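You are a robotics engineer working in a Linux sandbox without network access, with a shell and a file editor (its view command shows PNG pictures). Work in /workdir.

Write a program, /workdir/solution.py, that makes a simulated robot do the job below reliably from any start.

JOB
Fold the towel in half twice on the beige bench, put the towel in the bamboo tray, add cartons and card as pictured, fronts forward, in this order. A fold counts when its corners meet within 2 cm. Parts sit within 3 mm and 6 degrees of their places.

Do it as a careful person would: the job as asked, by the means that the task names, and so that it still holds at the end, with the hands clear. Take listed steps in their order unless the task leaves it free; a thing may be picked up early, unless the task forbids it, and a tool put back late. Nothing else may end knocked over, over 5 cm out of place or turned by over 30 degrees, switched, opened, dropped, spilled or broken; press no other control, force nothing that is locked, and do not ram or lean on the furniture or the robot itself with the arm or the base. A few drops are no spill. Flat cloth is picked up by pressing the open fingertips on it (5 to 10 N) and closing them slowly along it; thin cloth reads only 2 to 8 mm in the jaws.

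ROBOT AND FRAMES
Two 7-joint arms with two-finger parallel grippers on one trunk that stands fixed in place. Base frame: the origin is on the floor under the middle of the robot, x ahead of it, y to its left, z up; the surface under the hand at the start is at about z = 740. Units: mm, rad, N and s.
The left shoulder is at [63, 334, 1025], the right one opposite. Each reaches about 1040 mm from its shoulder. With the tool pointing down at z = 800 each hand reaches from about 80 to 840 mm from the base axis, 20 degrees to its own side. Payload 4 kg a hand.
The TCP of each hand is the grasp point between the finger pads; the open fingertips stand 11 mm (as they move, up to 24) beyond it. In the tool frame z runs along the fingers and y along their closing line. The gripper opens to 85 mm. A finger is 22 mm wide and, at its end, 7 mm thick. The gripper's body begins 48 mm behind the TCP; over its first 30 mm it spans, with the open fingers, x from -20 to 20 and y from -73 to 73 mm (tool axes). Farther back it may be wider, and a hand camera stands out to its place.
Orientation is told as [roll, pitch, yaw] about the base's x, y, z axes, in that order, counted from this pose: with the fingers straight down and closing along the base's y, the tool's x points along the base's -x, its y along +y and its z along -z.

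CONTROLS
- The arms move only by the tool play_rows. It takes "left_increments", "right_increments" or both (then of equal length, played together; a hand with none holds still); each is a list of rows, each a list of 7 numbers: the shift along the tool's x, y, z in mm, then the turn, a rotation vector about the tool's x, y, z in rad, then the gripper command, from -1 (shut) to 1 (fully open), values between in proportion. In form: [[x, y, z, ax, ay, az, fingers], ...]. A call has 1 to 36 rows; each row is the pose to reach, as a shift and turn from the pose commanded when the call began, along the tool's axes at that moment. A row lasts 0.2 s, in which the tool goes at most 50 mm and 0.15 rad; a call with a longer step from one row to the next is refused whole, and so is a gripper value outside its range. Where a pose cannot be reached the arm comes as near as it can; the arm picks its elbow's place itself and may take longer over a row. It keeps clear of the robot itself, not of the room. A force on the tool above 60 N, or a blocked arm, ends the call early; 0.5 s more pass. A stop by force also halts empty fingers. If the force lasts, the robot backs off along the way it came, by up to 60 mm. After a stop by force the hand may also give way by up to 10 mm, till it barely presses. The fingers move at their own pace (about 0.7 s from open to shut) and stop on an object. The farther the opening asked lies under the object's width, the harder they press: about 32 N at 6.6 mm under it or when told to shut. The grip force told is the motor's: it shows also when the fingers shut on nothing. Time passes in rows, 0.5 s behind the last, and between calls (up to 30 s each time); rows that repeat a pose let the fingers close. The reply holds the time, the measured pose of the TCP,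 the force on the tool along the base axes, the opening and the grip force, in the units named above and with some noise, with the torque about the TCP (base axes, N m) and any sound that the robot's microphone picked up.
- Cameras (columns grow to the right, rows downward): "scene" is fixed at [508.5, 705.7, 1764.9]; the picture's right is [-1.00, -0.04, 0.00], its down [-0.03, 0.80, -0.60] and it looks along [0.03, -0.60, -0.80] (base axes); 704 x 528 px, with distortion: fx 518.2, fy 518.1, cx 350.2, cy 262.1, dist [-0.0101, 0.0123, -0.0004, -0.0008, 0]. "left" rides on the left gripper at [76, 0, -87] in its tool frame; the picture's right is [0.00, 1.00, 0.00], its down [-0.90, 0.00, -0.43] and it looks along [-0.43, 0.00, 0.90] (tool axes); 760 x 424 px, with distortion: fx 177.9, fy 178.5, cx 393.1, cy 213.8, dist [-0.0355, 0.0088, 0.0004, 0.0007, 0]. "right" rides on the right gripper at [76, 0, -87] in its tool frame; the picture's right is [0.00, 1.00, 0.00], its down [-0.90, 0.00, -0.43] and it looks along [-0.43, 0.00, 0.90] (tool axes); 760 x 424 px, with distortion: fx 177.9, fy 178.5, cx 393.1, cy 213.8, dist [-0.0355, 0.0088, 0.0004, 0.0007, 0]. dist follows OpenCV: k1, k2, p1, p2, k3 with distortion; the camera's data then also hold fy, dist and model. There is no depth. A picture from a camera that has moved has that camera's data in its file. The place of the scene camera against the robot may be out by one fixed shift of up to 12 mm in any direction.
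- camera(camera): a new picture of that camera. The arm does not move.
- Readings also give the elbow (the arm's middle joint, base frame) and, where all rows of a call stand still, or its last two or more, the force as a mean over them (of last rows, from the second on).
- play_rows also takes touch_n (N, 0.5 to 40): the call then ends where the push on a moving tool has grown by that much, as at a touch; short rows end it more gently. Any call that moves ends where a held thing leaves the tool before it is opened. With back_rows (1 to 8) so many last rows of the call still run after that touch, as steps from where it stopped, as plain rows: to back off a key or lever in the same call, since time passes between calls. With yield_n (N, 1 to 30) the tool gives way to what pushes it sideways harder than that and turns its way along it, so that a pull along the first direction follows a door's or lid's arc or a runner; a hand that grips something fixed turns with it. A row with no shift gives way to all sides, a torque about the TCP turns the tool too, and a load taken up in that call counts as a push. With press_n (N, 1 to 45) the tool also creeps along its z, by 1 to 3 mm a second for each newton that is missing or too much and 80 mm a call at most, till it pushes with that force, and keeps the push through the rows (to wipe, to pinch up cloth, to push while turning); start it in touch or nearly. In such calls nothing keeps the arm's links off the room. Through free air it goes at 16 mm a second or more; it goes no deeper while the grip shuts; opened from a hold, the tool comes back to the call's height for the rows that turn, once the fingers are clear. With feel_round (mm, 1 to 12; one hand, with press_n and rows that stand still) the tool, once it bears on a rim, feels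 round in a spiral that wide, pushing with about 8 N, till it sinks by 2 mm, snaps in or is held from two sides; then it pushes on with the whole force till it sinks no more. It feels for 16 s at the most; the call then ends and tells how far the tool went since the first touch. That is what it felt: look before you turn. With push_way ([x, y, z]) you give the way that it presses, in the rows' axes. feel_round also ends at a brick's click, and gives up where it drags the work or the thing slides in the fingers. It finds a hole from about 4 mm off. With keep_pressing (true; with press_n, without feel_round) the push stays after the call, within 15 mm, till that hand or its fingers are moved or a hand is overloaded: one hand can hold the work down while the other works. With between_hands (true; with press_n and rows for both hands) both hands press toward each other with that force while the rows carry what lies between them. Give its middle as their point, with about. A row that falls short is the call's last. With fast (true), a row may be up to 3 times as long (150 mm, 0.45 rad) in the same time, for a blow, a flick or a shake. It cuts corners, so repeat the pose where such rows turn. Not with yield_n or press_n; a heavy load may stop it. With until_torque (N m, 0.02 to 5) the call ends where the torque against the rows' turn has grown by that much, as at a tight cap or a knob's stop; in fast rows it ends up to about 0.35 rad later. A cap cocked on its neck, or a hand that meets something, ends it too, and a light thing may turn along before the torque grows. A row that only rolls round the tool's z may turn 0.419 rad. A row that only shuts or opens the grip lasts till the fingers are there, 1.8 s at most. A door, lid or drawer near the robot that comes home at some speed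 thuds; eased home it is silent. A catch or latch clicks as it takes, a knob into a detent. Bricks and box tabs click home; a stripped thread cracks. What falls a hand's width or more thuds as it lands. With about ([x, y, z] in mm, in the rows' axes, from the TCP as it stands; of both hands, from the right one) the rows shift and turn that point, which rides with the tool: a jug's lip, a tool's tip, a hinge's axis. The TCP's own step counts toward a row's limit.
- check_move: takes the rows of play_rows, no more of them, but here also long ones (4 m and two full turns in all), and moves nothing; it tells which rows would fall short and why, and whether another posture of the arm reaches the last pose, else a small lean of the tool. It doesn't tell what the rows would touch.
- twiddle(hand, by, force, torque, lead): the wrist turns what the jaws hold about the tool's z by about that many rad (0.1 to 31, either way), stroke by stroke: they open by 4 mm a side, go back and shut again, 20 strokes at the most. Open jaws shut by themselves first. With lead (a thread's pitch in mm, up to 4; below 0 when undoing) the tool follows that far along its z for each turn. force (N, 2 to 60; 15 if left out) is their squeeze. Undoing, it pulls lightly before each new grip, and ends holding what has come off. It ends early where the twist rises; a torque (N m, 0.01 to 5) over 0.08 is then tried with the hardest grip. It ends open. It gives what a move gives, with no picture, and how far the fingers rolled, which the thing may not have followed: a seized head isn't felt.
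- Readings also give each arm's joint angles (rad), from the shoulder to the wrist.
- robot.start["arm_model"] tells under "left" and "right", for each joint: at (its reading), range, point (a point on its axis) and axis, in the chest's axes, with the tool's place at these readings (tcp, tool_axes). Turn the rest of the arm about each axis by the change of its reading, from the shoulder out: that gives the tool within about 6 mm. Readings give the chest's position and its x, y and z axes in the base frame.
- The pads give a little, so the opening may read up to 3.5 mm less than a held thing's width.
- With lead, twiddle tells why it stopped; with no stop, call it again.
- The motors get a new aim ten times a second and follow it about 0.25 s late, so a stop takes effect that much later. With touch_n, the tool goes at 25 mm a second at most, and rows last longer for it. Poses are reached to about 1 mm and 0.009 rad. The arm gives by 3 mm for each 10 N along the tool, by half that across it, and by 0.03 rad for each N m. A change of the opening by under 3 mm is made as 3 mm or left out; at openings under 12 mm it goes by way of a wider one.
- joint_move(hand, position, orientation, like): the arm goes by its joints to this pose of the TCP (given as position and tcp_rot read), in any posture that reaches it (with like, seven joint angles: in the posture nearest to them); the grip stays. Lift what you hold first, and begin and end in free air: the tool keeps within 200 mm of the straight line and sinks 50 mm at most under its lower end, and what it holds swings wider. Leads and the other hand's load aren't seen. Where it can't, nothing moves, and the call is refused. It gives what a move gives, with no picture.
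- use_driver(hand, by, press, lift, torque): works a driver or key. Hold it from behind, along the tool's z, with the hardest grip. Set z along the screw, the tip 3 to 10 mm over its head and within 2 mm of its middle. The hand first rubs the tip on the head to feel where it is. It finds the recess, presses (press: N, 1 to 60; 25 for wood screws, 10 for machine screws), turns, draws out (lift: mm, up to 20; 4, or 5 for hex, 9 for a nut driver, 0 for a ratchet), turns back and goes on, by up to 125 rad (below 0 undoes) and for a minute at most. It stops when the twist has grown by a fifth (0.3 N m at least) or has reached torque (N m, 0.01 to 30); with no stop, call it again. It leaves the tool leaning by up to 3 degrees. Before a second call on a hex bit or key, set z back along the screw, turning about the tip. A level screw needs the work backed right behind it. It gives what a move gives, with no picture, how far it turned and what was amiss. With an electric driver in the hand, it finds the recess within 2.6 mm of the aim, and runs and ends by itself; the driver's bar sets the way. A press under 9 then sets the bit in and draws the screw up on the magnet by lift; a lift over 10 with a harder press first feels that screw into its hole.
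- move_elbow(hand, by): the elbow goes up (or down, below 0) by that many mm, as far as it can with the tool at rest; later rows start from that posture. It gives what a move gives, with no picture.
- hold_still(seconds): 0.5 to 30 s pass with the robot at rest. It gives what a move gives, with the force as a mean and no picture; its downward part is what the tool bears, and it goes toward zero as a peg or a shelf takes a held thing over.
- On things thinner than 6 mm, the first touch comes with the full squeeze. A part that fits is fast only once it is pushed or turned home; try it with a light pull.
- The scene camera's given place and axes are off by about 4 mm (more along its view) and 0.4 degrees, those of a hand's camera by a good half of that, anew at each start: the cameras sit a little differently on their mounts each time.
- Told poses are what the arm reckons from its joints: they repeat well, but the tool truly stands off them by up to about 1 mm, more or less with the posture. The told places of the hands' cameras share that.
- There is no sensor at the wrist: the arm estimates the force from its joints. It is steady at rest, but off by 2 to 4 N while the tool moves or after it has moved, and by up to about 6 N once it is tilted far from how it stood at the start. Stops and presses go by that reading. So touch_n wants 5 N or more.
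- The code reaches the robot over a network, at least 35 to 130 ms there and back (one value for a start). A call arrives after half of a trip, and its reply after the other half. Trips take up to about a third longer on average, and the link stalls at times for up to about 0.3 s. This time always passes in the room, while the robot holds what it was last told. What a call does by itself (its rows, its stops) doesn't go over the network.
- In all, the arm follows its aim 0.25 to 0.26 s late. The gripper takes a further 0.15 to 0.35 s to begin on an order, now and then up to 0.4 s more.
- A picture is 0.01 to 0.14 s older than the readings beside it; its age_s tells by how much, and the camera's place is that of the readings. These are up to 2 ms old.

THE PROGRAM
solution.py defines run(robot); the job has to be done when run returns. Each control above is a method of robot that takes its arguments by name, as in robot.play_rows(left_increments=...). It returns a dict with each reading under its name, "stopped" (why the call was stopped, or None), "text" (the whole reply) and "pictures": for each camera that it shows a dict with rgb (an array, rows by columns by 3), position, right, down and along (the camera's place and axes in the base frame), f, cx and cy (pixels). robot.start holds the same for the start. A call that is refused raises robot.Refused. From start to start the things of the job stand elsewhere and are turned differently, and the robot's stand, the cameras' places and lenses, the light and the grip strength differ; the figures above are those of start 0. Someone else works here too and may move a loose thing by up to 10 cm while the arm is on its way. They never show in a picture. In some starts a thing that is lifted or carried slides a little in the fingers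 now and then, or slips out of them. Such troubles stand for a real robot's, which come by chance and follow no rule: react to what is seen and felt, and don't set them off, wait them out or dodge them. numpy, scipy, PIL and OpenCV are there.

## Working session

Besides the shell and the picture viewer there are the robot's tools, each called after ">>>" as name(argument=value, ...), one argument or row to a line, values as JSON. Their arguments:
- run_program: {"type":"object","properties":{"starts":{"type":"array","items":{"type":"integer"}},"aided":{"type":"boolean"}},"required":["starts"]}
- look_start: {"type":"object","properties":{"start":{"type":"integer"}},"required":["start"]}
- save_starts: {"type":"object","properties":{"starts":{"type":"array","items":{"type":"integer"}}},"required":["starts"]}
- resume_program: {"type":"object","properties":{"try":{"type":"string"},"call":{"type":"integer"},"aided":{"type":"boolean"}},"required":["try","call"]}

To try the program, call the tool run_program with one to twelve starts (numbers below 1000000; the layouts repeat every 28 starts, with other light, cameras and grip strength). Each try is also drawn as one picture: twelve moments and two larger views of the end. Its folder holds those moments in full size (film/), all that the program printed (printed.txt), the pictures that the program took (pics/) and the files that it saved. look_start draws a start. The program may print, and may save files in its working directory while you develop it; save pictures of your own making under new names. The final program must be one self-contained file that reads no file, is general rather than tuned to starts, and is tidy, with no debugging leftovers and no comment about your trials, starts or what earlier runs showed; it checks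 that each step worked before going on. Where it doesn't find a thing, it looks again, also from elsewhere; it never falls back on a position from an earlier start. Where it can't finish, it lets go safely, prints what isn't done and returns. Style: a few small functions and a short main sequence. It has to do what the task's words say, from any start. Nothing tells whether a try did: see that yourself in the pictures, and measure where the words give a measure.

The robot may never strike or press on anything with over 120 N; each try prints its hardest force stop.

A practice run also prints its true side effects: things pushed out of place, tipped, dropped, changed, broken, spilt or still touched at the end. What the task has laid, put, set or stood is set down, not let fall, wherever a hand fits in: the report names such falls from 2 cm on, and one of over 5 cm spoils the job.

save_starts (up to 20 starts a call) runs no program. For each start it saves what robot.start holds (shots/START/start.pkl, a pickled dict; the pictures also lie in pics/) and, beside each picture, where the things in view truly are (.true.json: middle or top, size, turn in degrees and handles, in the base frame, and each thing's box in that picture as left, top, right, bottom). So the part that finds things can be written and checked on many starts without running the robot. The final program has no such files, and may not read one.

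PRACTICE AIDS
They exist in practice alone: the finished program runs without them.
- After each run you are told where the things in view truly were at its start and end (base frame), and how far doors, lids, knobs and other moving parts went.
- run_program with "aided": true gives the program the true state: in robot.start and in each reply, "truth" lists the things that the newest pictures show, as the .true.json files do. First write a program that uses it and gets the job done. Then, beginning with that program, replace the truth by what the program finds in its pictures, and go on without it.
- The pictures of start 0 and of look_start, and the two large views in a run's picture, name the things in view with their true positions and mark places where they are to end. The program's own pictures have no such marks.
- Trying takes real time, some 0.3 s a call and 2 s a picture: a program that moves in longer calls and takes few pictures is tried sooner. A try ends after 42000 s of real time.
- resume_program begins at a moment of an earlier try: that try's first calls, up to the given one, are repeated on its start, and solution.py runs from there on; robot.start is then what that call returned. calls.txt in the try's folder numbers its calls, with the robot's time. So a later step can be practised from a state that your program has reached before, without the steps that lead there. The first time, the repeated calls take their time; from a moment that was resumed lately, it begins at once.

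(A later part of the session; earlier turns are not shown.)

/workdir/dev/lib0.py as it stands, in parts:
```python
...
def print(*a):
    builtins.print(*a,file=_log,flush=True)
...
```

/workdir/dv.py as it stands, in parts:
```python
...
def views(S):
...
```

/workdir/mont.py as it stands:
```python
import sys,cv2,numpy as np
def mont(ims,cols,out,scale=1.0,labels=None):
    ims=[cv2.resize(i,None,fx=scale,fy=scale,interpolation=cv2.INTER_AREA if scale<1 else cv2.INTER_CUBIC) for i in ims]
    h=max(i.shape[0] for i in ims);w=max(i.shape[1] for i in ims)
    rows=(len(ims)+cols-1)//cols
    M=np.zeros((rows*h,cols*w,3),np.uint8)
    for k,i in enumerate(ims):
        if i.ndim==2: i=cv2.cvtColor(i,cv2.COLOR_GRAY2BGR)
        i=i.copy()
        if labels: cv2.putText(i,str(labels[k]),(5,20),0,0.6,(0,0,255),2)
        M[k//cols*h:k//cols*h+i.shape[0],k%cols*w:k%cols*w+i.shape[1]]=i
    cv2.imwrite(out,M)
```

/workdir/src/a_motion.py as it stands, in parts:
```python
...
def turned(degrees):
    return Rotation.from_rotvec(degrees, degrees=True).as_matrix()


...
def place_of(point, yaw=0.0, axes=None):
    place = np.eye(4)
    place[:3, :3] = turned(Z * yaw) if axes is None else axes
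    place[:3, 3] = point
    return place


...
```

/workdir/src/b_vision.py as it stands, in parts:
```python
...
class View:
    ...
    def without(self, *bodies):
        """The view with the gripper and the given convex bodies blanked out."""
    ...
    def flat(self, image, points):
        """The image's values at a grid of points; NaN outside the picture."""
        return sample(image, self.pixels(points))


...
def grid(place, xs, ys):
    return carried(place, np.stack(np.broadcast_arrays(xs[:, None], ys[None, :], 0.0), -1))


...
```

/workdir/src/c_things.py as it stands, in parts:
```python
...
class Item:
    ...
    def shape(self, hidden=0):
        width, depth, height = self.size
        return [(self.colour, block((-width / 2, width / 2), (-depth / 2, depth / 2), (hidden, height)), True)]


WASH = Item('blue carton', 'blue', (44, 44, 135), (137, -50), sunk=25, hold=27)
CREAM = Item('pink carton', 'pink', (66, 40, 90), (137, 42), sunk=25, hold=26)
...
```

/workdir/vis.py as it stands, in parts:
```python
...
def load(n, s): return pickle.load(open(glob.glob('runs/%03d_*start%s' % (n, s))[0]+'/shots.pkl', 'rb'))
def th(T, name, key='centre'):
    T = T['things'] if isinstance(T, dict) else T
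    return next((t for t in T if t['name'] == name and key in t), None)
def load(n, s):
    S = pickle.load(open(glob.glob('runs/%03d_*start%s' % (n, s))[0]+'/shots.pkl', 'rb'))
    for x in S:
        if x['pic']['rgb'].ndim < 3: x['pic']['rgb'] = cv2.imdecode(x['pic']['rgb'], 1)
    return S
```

```bash
cd /workdir; grep -v "^  pic" runs/038_start566/log.txt | head -40 | cut -c1-170; echo; grep -v "^  pic" runs/039_start568/log.txt | head -44 | cut -c1-170
```

```text
variant 0
  [112] r [481,-332,1041,-90,0,0] e=[0.8,-1.5,0.7,0.1,0.1,0.3] F=[1.2,-1.8,-0.3] w=83.5 ff=0.0 q7=1.7 q3=0.3 []  
  [114] r [541,-258,967,-90,0,0] e=[-0.5,1.3,-0.4,0.2,0.0,0.0] F=[0.6,-1.5,1.2] w=83.5 ff=0.1 q7=1.5 q3=0.2 []  
> find_tray = (<523.0,-198.5,734.5|0.1>,)
> is_seated blue = False
SEAT blue False [-238, -182, -6] yaw -178.0 tilt 0
  [116] r [544,-259,965,-90,0,0] e=[0.3,-0.9,0.4,0.2,0.1,-0.1] F=[0.9,-0.9,0.8] w=83.5 ff=0.0 q7=1.5 q3=0.2 []  
> find_tray = (<522.8,-198.5,733.4|0.1>,)
  [118] r [432,-479,941,-90,0,0] e=[-1.5,0.4,0.6,-0.3,0.1,-0.1] F=[0.0,-0.6,-0.4] w=83.5 ff=0.1 q7=2.1 q3=0.3 []  
  [124] r [420,-382,939,-270,0,0] e=[0.2,-0.1,-0.8,0.1,-0.2,0.1] F=[-0.8,-1.2,-0.2] w=83.5 ff=0.1 q7=-1.0 q3=1.0 []  
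> examine blue = <424.1,-434.0,740.0|-177.5>
  true [422.0, -434.0, 807.0] -178.0
> find_item blue = <424.1,-434.0,740.0|-177.5>
  [128] r [424,-435,905,-178,0,0] e=[-0.4,-0.6,0.3,-0.1,0.1,0.1] F=[0.5,-0.8,1.5] w=83.5 ff=0.1 q7=0.6 q3=0.6 []  
! pick the blue carton is no longer where it was
  [130] r [424,-434,906,-178,0,0] e=[0.3,0.4,0.3,-0.2,0.0,-0.0] F=[1.0,0.0,0.7] w=64.4 ff=0.0 q7=0.6 q3=0.6 []  
  [131] r [424,-434,968,-178,0,0] e=[-0.1,0.6,0.6,0.0,0.0,-0.1] F=[1.0,-0.8,0.6] w=64.4 ff=0.1 q7=0.5 q3=0.6 []  
  [135] r [542,-258,962,-90,0,0] e=[-1.0,0.3,-1.7,0.3,-0.3,0.1] F=[-0.8,-0.7,-0.3] w=83.5 ff=0.0 q7=1.5 q3=0.2 []  
> find_tray = (<522.8,-198.3,733.3|0.0>,)
> is_seated blue = False
SEAT blue False [-238, -182, -6] yaw -178.0 tilt 0
  [137] r [432,-478,940,-90,0,0] e=[-0.1,0.1,0.1,0.1,0.1,-0.2] F=[1.2,-1.2,1.2] w=83.5 ff=0.1 q7=2.1 q3=0.3 []  
  [143] r [421,-382,939,-270,0,0] e=[0.8,-0.2,-0.9,-0.2,0.1,0.2] F=[1.3,-1.3,-0.3] w=83.5 ff=0.0 q7=-1.0 q3=1.0 []  
> examine blue = <424.0,-434.3,740.0|-177.7>
  true [422.0, -434.0, 807.0] -178.0
> find_item blue = <424.0,-434.3,740.0|-177.7>
  [147] r [424,-434,905,-178,0,0] e=[0.2,-0.0,0.2,0.0,-0.1,0.3] F=[0.6,-0.3,1.4] w=83.5 ff=0.1 q7=0.6 q3=0.6 []  
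! pick the blue carton is no longer where it was
  [148] r [424,-434,905,-178,0,0] e=[-0.1,0.0,0.2,0.0,0.0,0.0] F=[0.6,-0.4,1.4] w=64.4 ff=0.1 q7=0.6 q3=0.6 []  
  [150] r [424,-434,968,-178,0,0] e=[-0.6,0.2,0.8,0.1,-0.1,-0.3] F=[1.1,-1.3,0.3] w=64.4 ff=0.0 q7=0.5 q3=0.6 []  
  [153] r [543,-259,963,-90,0,0] e=[0.1,-0.3,-0.3,0.1,0.2,-0.2] F=[1.5,-0.1,-0.2] w=85.0 ff=0.0 q7=1.5 q3=0.2 []  
> find_tray = (<523.7,-201.4,739.2|0.1>,)
> is_seated blue = False
SEAT blue False [-238, -182, -6] yaw -178.0 tilt 0
  [156] r [428,-488,942,-90,0,0] e=[-1.0,-0.2,1.6,-0.2,-0.1,0.1] F=[0.8,0.3,1.1] w=85.0 ff=0.0 q7=2.1 q3=0.3 []  
> examine blue = <421.8,-433.5,739.8|-178.1>
  true [422.0, -434.0, 807.0] -178.0
> find_item blue = <421.8,-433.5,739.8|-178.1>
  [160] r [421,-433,904,-178,0,0] e=[-0.5,0.1,-0.5,-0.2,0.2,0.1] F=[0.3,-1.0,0.9] w=85.0 ff=0.0 q7=0.6 q3=0.6 []  
  [162] r [423,-433,904,-178,0,0] e=[0.7,0.5,-0.1,0.2,-0.2,-0.3] F=[0.3,-1.1,0.2] w=64.4 ff=0.1 q7=0.6 q3=0.6 []  

variant 1
  [148] r [479,-330,1040,-90,0,0] e=[-0.7,0.5,0.1,-0.0,-0.0,-0.1] F=[-0.1,-0.3,1.1] w=85.3 ff=0.1 q7=1.0 q3=-1.3 []  
  [150] r [542,-312,969,-90,0,0] e=[-0.0,-0.1,-0.4,-0.0,0.0,0.2] F=[0.6,0.5,0.7] w=85.3 ff=0.0 q7=1.0 q3=-1.1 []  
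> find_tray = (<522.4,-251.1,739.2|-0.1>,)
> is_seated blue = True
SEAT blue True [0, 2, 0] yaw -90.0 tilt 0
> is_seated pink = False
SEAT pink False [93, -135, -5] yaw -110.0 tilt 0
  [151] r [542,-311,969,-90,0,0] e=[0.1,-0.2,-0.2,-0.0,0.0,0.2] F=[0.3,1.0,0.5] w=85.3 ff=0.0 q7=1.0 q3=-1.1 []  
> find_tray = (<522.4,-251.4,739.2|-0.1>,)
  [155] r [634,-716,916,-90,0,0] e=[1.2,0.1,0.5,0.3,0.1,0.1] F=[-0.1,1.5,0.2] w=85.3 ff=0.0 q7=2.0 q3=-1.0 []  
> examine pink = None
  true [753.0, -345.0, 785.0] -110.0
  [158] r [746,-405,915,-90,0,0] e=[-0.1,0.1,0.2,0.1,0.0,0.0] F=[-0.1,0.3,0.5] w=85.3 ff=0.1 q7=1.5 q3=-0.9 []  
> examine pink = <753.1,-345.5,739.9|-109.8>
  true [753.0, -345.0, 785.0] -110.0
> find_item pink = <753.1,-345.5,739.9|-109.8>
  [160] r [754,-346,860,-110,0,0] e=[1.2,-0.6,-0.2,0.1,0.1,-0.0] F=[0.9,1.0,2.4] w=85.3 ff=0.0 q7=1.0 q3=-0.9 []  
  [161] r [752,-345,860,-110,0,0] e=[-0.5,0.1,0.6,-0.4,-0.0,-0.4] F=[0.6,1.1,1.7] w=60.5 ff=0.0 q7=1.0 q3=-0.9 []  
  [164] r [753,-345,803,-109,0,0] e=[-0.3,0.2,-0.6,0.1,0.1,0.3] F=[0.5,0.4,1.3] w=60.5 ff=0.0 q7=1.0 q3=-0.9 ['touch_n']  
  [166] r [753,-345,804,-109,0,0] e=[0.1,0.1,0.4,0.0,-0.0,-0.1] F=[0.5,0.4,1.7] w=39.2 ff=8.7 q7=1.0 q3=-0.9 []  
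> pick pink = <-0.2,0.0,63.8|180.0>
> way_round = [732.54,-243.58]
  [167] r [753,-345,853,-109,0,0] e=[-0.2,-0.2,-0.4,0.0,0.0,0.1] F=[0.5,0.0,0.3] w=39.2 ff=9.4 q7=1.0 q3=-0.9 []  
  [169] r [714,-235,854,-97,0,0] e=[54.8,-25.2,0.2,-7.2,-0.4,-0.1] F=[-0.2,0.2,0.8] w=35.9 ff=0.1 q7=0.9 q3=-0.9 [] stopped in row 7 (right hand): the held thing left the
! carry stopped in row 7 (right hand): the held thing left the tool; the commanded pose is now the measured one
  [170] r [714,-234,854,-97,0,0] e=[-0.1,0.1,-0.1,0.0,0.0,0.0] F=[-0.2,0.4,0.7] w=59.9 ff=0.1 q7=0.9 q3=-0.9 []  
  [172] r [714,-235,915,-97,0,0] e=[-0.2,-0.3,0.1,0.1,0.0,-0.0] F=[0.3,1.6,1.1] w=59.9 ff=0.1 q7=1.0 q3=-0.9 []  
  [174] r [542,-311,969,-90,0,0] e=[-0.1,0.5,-0.3,-0.1,-0.2,0.0] F=[-0.5,-0.7,2.0] w=85.3 ff=0.0 q7=1.0 q3=-1.2 []  
> find_tray = (<522.3,-251.5,739.4|-0.1>,)
> is_seated pink = False
SEAT pink False [78, -62, -5] yaw -99.0 tilt 0
  [176] r [739,-321,914,-90,0,0] e=[-0.2,0.3,-0.6,-0.1,0.3,0.1] F=[0.5,1.0,0.1] w=85.3 ff=0.0 q7=1.3 q3=-1.0 []  
> examine pink = <738.2,-271.5,740.0|-99.2>
  true [738.0, -272.0, 785.0] -99.0
> find_item pink = <738.2,-271.5,740.0|-99.2>
  [178] r [738,-272,861,-99,0,0] e=[0.3,-0.0,0.7,0.2,-0.2,-0.3] F=[0.2,0.0,1.4] w=85.3 ff=0.2 q7=1.0 q3=-0.9 []  
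  [179] r [738,-272,860,-99,0,0] e=[0.3,-0.3,0.1,-0.0,0.0,0.2] F=[0.2,-0.8,0.7] w=60.5 ff=0.1 q7=1.0 q3=-0.9 []  
  [182] r [738,-271,803,-99,0,0] e=[-0.3,0.1,-0.6,-0.0,0.0,0.2] F=[0.0,-0.7,0.9] w=60.5 ff=0.2 q7=1.0 q3=-0.9 ['touch_n']  
  [184] r [738,-272,804,-99,0,0] e=[0.2,-0.4,0.3,0.0,-0.1,-0.3] F=[0.4,-0.6,0.6] w=39.2 ff=8.5 q7=1.0 q3=-0.9 []  
> pick pink = <0.3,0.0,63.7|180.0>
> way_round = [718.07,-232.84]
  [186] r [738,-272,854,-99,0,0] e=[0.2,0.1,-0.1,-0.1,-0.0,-0.1] F=[0.8,0.2,1.7] w=35.6 ff=0.1 q7=1.0 q3=-1.0 [] stopped in row 4 (right hand): the held thing left the to
! carry stopped in row 4 (right hand): the held thing left the tool; the commanded pose is now the measured one
```

```bash
cd /workdir; grep -v "^  pic" runs/038_start566/log.txt | sed -n 41,62p | cut -c1-170; echo; grep -v "^  pic" runs/039_start568/log.txt | sed -n 45,80p | cut -c1-170 | grep -v "^  \["; cat > t_i.py <<'E'
from dv import *
S=load(38,566)
for k,x in enumerate(S):
    t=th(x['truth'],'large wash carton')
    if t and 'aim' in x['tag']: print(k,x['pose']['right'],t['centre'],t.get('yaw'),t.get('tilt'))
E
python3 t_i.py
```

```text
  [164] r [422,-434,847,-178,0,0] e=[-0.7,0.2,-0.4,0.2,0.2,0.3] F=[0.4,-0.9,-0.1] w=64.4 ff=0.1 q7=0.7 q3=0.5 ['touch_n']  
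  [166] r [422,-434,848,-178,0,0] e=[0.1,0.0,0.5,0.0,-0.1,-0.0] F=[0.8,-0.9,0.0] w=43.3 ff=12.5 q7=0.7 q3=0.5 []  
> pick blue = <1.2,0.0,108.1|180.0>
> way_round = [500.82,-319.48]
  [168] r [423,-434,898,-178,0,0] e=[0.6,0.0,-0.2,-0.1,0.1,0.0] F=[1.1,-1.7,-1.5] w=43.3 ff=11.6 q7=0.6 q3=0.6 []  
  [171] r [661,-254,898,-90,0,0] e=[0.4,-1.5,-0.1,-0.5,-0.3,0.1] F=[0.3,-3.1,0.7] w=43.3 ff=11.7 q7=1.5 q3=0.1 []  
> carry blue = None
! aim the blue carton is not seen in the fingers
! insert the blue carton is not seen in the fingers
> way_round = [500.99,-320.8]
  [173] r [660,-253,898,-90,0,0] e=[-0.9,1.1,-0.1,0.5,0.1,-0.1] F=[0.4,-2.9,0.0] w=43.3 ff=11.4 q7=1.5 q3=0.1 []  
  [176] r [421,-433,898,-178,0,0] e=[0.2,0.5,-0.2,-0.2,0.1,-0.1] F=[-0.4,-0.8,-1.1] w=43.3 ff=11.5 q7=0.6 q3=0.5 []  
> carry blue = None
  [178] r [421,-433,878,-178,0,0] e=[0.4,0.6,33.7,0.1,0.0,-0.1] F=[-0.7,0.2,-1.0] w=43.3 ff=11.2 q7=0.6 q3=0.5 ['touch_n'] stopped in row 6 (right hand): the force on the
  [179] r [421,-434,878,-178,0,0] e=[-0.3,-0.7,0.3,0.0,0.0,0.0] F=[0.4,-0.7,0.0] w=64.0 ff=0.0 q7=0.6 q3=0.5 []  
  [180] r [420,-434,940,-178,0,0] e=[-0.3,0.0,-0.1,0.0,0.0,-0.1] F=[1.0,-0.1,-0.3] w=64.0 ff=0.1 q7=0.5 q3=0.6 []  
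  [184] r [544,-261,968,-90,0,0] e=[0.7,0.3,-0.7,-0.1,-0.2,0.4] F=[0.7,0.4,0.6] w=83.9 ff=0.0 q7=1.5 q3=0.2 []  
> find_tray = (<527.1,-190.9,739.2|-1.1>,)
> is_seated blue = False
SEAT blue False [-227, -193, -50] yaw 91.0 tilt 90
  [186] r [475,-431,940,-90,0,0] e=[0.0,-0.2,-0.5,-0.1,0.2,-0.0] F=[0.2,0.1,0.5] w=83.9 ff=0.1 q7=1.9 q3=0.2 []  
> examine blue = None

> find_tray = (<522.6,-251.4,739.4|-0.1>,)
> is_seated pink = False
SEAT pink False [77, -61, -5] yaw -100.0 tilt 0
> examine pink = <737.2,-270.7,739.9|-100.0>
  true [737.0, -271.0, 785.0] -100.0
> find_item pink = <737.2,-270.7,739.9|-100.0>
> pick pink = <0.1,0.0,64.8|180.0>
> way_round = [716.18,-232.47]
> carry pink = None
> aim pink = (<-1.0,-0.1,65.1|-179.8>,<522.2,-251.5,739.6|-0.1>)
AIM pink [0, 2, 46] yaw -90.0 tilt 0
> insert pink = <522.2,-251.5,739.6|-0.1>
> find_tray = (<522.0,-251.3,739.2|-0.0>,)
> is_seated pink = True
SEAT pink True [0, 1, 1] yaw -90.0 tilt 0
> add_item pink = <522.0,-251.3,739.2|-0.0>
> is_seated yellow = False
SEAT yellow False [82, -156, 0] yaw 180.0 tilt 0
13 [ 661.2  -253.8   898.    -90.41   -0.29    0.12   40.  ] [660.0, -287.0, 827.0] -90.0 35
```

```bash
cd /workdir; cat > t_faces.py <<'E'
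from dv import *
import glob
NM={'blue':'large wash carton','pink':'small cream carton'}
best={}
for n in (33,27):
  for d in sorted(glob.glob('runs/%03d_start*'%n)):
    s=d.split('start')[1]; S=load(n,s); views(S)
    for x in S:
        if x['cam']!='right' or x['width']['right']<80: continue
        for it in (WASH,CREAM):
            t=th(x['truth'],NM[it.colour])
            if not t: continue
            R=turned(Z*t['yaw'])
            if t.get('tilt',0)>3: continue
            pl=place_of(np.array(t['centre'])-Z*it.size[2]/2,t['yaw'])
            if pl[2,3]>743: continue
            for k in range(4):
                w,dp=(it.size[0],it.size[1]) if k%2==0 else (it.size[1],it.size[0])
                f=pl@place_of([0,0,0],90*k)@place_of([0,-dp/2,it.size[2]/2],axes=turned(X*90))
                e=x['v'].eye-f[:3,3]; q=(e@f[:3,2])/np.linalg.norm(e)**2
                if q<=0: continue
                im=x['v'].flat(x['v'].without().rgb,grid(f,np.arange(-w/2-2,w/2+2,.4),np.arange(it.size[2]/2+2,-it.size[2]/2-2,-.4))).transpose(1,0,2)
                if np.isnan(im).any(): continue
                best.setdefault((it.colour,k),[]).append((q,s,im))
rows=[]
for c in ('blue','pink'):
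    r=[]
    for k in range(4):
        L=sorted(best.get((c,k),[]),key=lambda e:-e[0]); seen=set()
        for q,s,im in L:
            if s in seen: continue
            seen.add(s); r.append((im*200/np.percentile(im,98)).clip(0,255).astype('u1')[...,::-1])
            if len(seen)==(3 if c=='blue' else 2): break
    rows.append(np.hstack(r))
W=max(r.shape[1] for r in rows)
cv2.imwrite('v/a.png',np.vstack([np.pad(r,((0,0),(0,W-r.shape[1]),(0,0))) for r in rows]))
E
python3 t_faces.py
```

```text
(no output)
```

View /workdir/v/a.png

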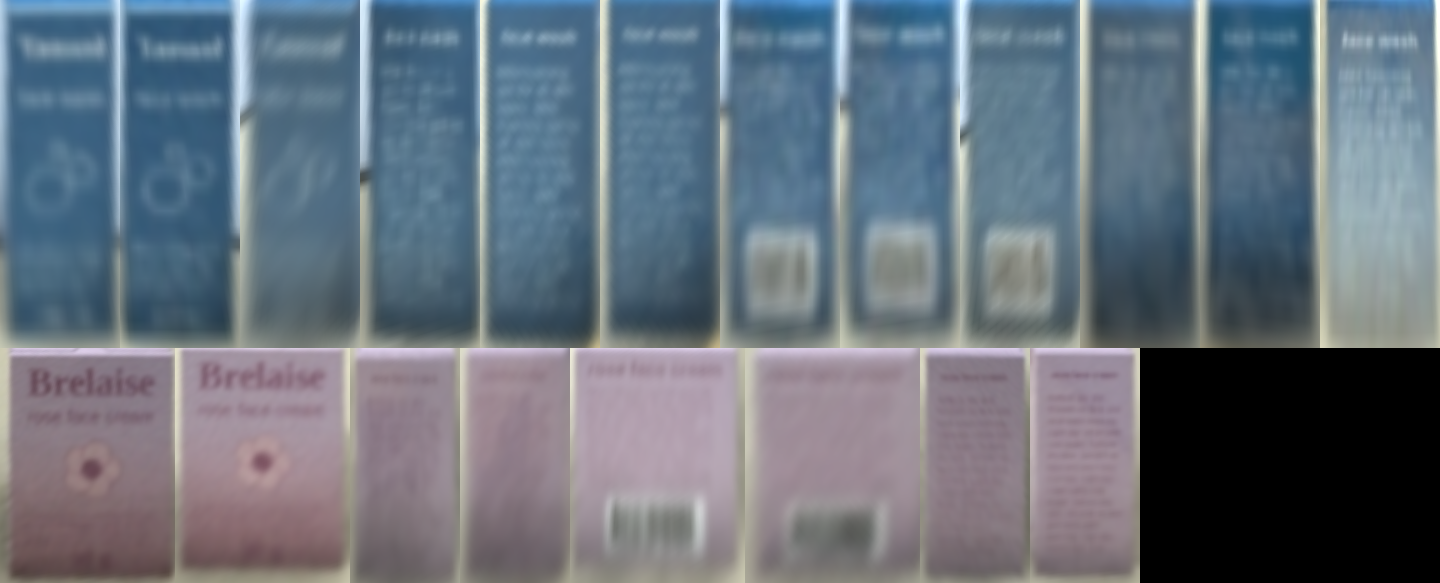

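```bash
cd /workdir; for f in runs/0{16,27,33}*/log.txt; do grep -E "^> (pick|way_round)" $f | sed -E 's/> pick (.).*/ \1:/; s/> way_round = None/N/; s/> way_round.*/y/' | tr -d '\n' | sed "s|^|${f:5:14}|"; echo; done | grep N; python3 - <<'E'
import glob,json,numpy as np
for s in range(28):
    f=glob.glob('shots/%d/pics/*scene.true.json'%s)
    if not f: continue
    T=json.load(open(f[0])); T=T['things'] if isinstance(T,dict) else T
    g=lambda n:next((t for t in T if t['name']==n and 'centre' in t),None)
    tr=np.array(g('bamboo tray')['centre'])-[21,0,0]
    print(s,tr[:2].astype(int),*['%s %s %d'%(n[:5],(np.array(g(n)['centre'])-tr)[:2].astype(int).tolist(),g(n)['yaw']) if g(n) else '' for n in('large wash carton','small cream carton','price card','leaflet')])
E
```

```text
016_start2/log b:N
027_start30/lo b:Ny p:y y:y
033_start562/l b:Ny p:y
0 [ 573 -252] large [19, -145] -86 small [183, -169] 124 price [-99, -190] 169 
1 [ 473 -252] large [24, -179] 138 small [249, -127] 31 price [-70, -172] 172 
2 [ 573 -252] large [-74, -235] -133 small [23, -179] 150 price [-80, -165] -179 
3 [ 473 -252] large [38, -171] 144 small [190, -159] 87 price [-85, -172] 162 
4 [ 473 -202] large [106, -169] -95 small [259, -220] -94 price [-69, -172] -147 Traceback (most recent call last):
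  File "<stdin>", line 7, in <module>
TypeError: 'NoneType' object is not subscriptable
```

```bash
cd /workdir; python3 - <<'E'
import glob,json,numpy as np
for s in range(28):
    T=[]
    for f in glob.glob('shots/%d/pics/*.true.json'%s):
        t=json.load(open(f)); T+=t['things'] if isinstance(t,dict) else t
    g=lambda n:next((t for t in T if t['name']==n and 'centre' in t),None)
    if not g('bamboo tray'): continue
    tr=np.array(g('bamboo tray')['centre'])-[21,0,0]
    print(s,tr[:2].astype(int),*['%s %s %d'%(n[:1],(np.array(g(n)['centre'])-tr)[:2].astype(int).tolist(),g(n)['yaw']) if g(n) else '' for n in('large wash carton','small cream carton','price card','leaflet')])
print(g('leaflet'))
E
```

```text
0 [ 573 -252] l [19, -145] -86 s [183, -169] 124 p [-99, -190] 169 
1 [ 473 -252] l [24, -179] 138 s [249, -127] 31 p [-70, -172] 172 
2 [ 573 -252] l [-74, -235] -133 s [23, -179] 150 p [-80, -165] -179 
3 [ 473 -252] l [38, -171] 144 s [190, -159] 87 p [-85, -172] 162 
4 [ 473 -202] l [106, -169] -95 s [259, -220] -94 p [-69, -172] -147 
6 [ 523 -202] l [-101, -232] -178 s [175, -165] -73 p [29, -187] 165 
7 [ 423 -202] l [186, -197] -103 s [49, -222] -136 p [-95, -180] -167 l [442, 136] -78
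8 [ 523 -252] l [94, -157] -164 s [230, -93] -110 p [-36, -156] 180 
9 [ 423 -302] l [215, -124] 122 s [90, -183] -134 p [-93, -153] -166 
10 [ 423 -102] l [162, -235] 108 s [244, -173] 3 p [-88, -189] 174 l [445, 29] -83
11 [ 473 -302] l [-27, -229] -180 s [235, -82] 146 p [-104, -167] 176 
12 [ 423 -252] l [25, -187] 95 s [207, -231] 64 p [-82, -166] -166 
13 [ 423 -152] l [34, -178] 172 s [210, -157] -91 p [-79, -160] -177 l [461, 29] -95
14 [ 623 -152] l [-119, -229] 176 s [67, -178] 152 p [-102, -145] -176 
15 [ 623 -202] l [42, -178] -45 s [142, -176] -124 p [-79, -178] -177 
16 [ 423 -102] l [103, -165] 1 s [237, -75] -142 p [-109, -197] 179 
17 [ 523 -152] l [116, -170] 101 s [32, -178] 86 p [-95, -186] 175 
18 [ 473 -152] l [16, -190] 11 s [110, -179] 16 p [-85, -152] -175 l [396, 12] -104
19 [ 473 -252] l [-89, -228] 98 s [78, -182] -160 p [-49, -159] 173 
20 [ 523 -202] l [110, -167] 56 s [214, -139] -87 p [-12, -182] 176 
21 [ 423 -252] l [26, -204] 78 s [340, -170] 20 p [-110, -157] -176 
22 [ 473 -102] l [102, -173] 112 s [222, -54] 4 p [-25, -152] 164 
23 [ 523 -102] l [181, -167] 51 s [25, -165] -158 p [-92, -190] 169 
24 [ 523 -202] l [15, -162] 37 s [127, -213] 19 p [-105, -161] 161 
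25 [ 473 -102] l [84, -169] -87 s [232, -99] -178 p [-64, -188] -179 
26 [ 523 -252] l [35, -182] -28 s [218, -162] -52 p [-108, -180] -175 
27 [ 423 -102] l [133, -149] -78 s [215, -183] 172 p [-31, -161] -167 l [423, 118] -98
{'name': 'leaflet', 'centre': [846.0, 16.0, 873.0], 'size': [420.0, 193.0, 265.0], 'yaw': -98.0, 'tilt': 0, 'foot_top_z': [740.0, 1005.0], 'box': [125, 84, 279, 276]}
```

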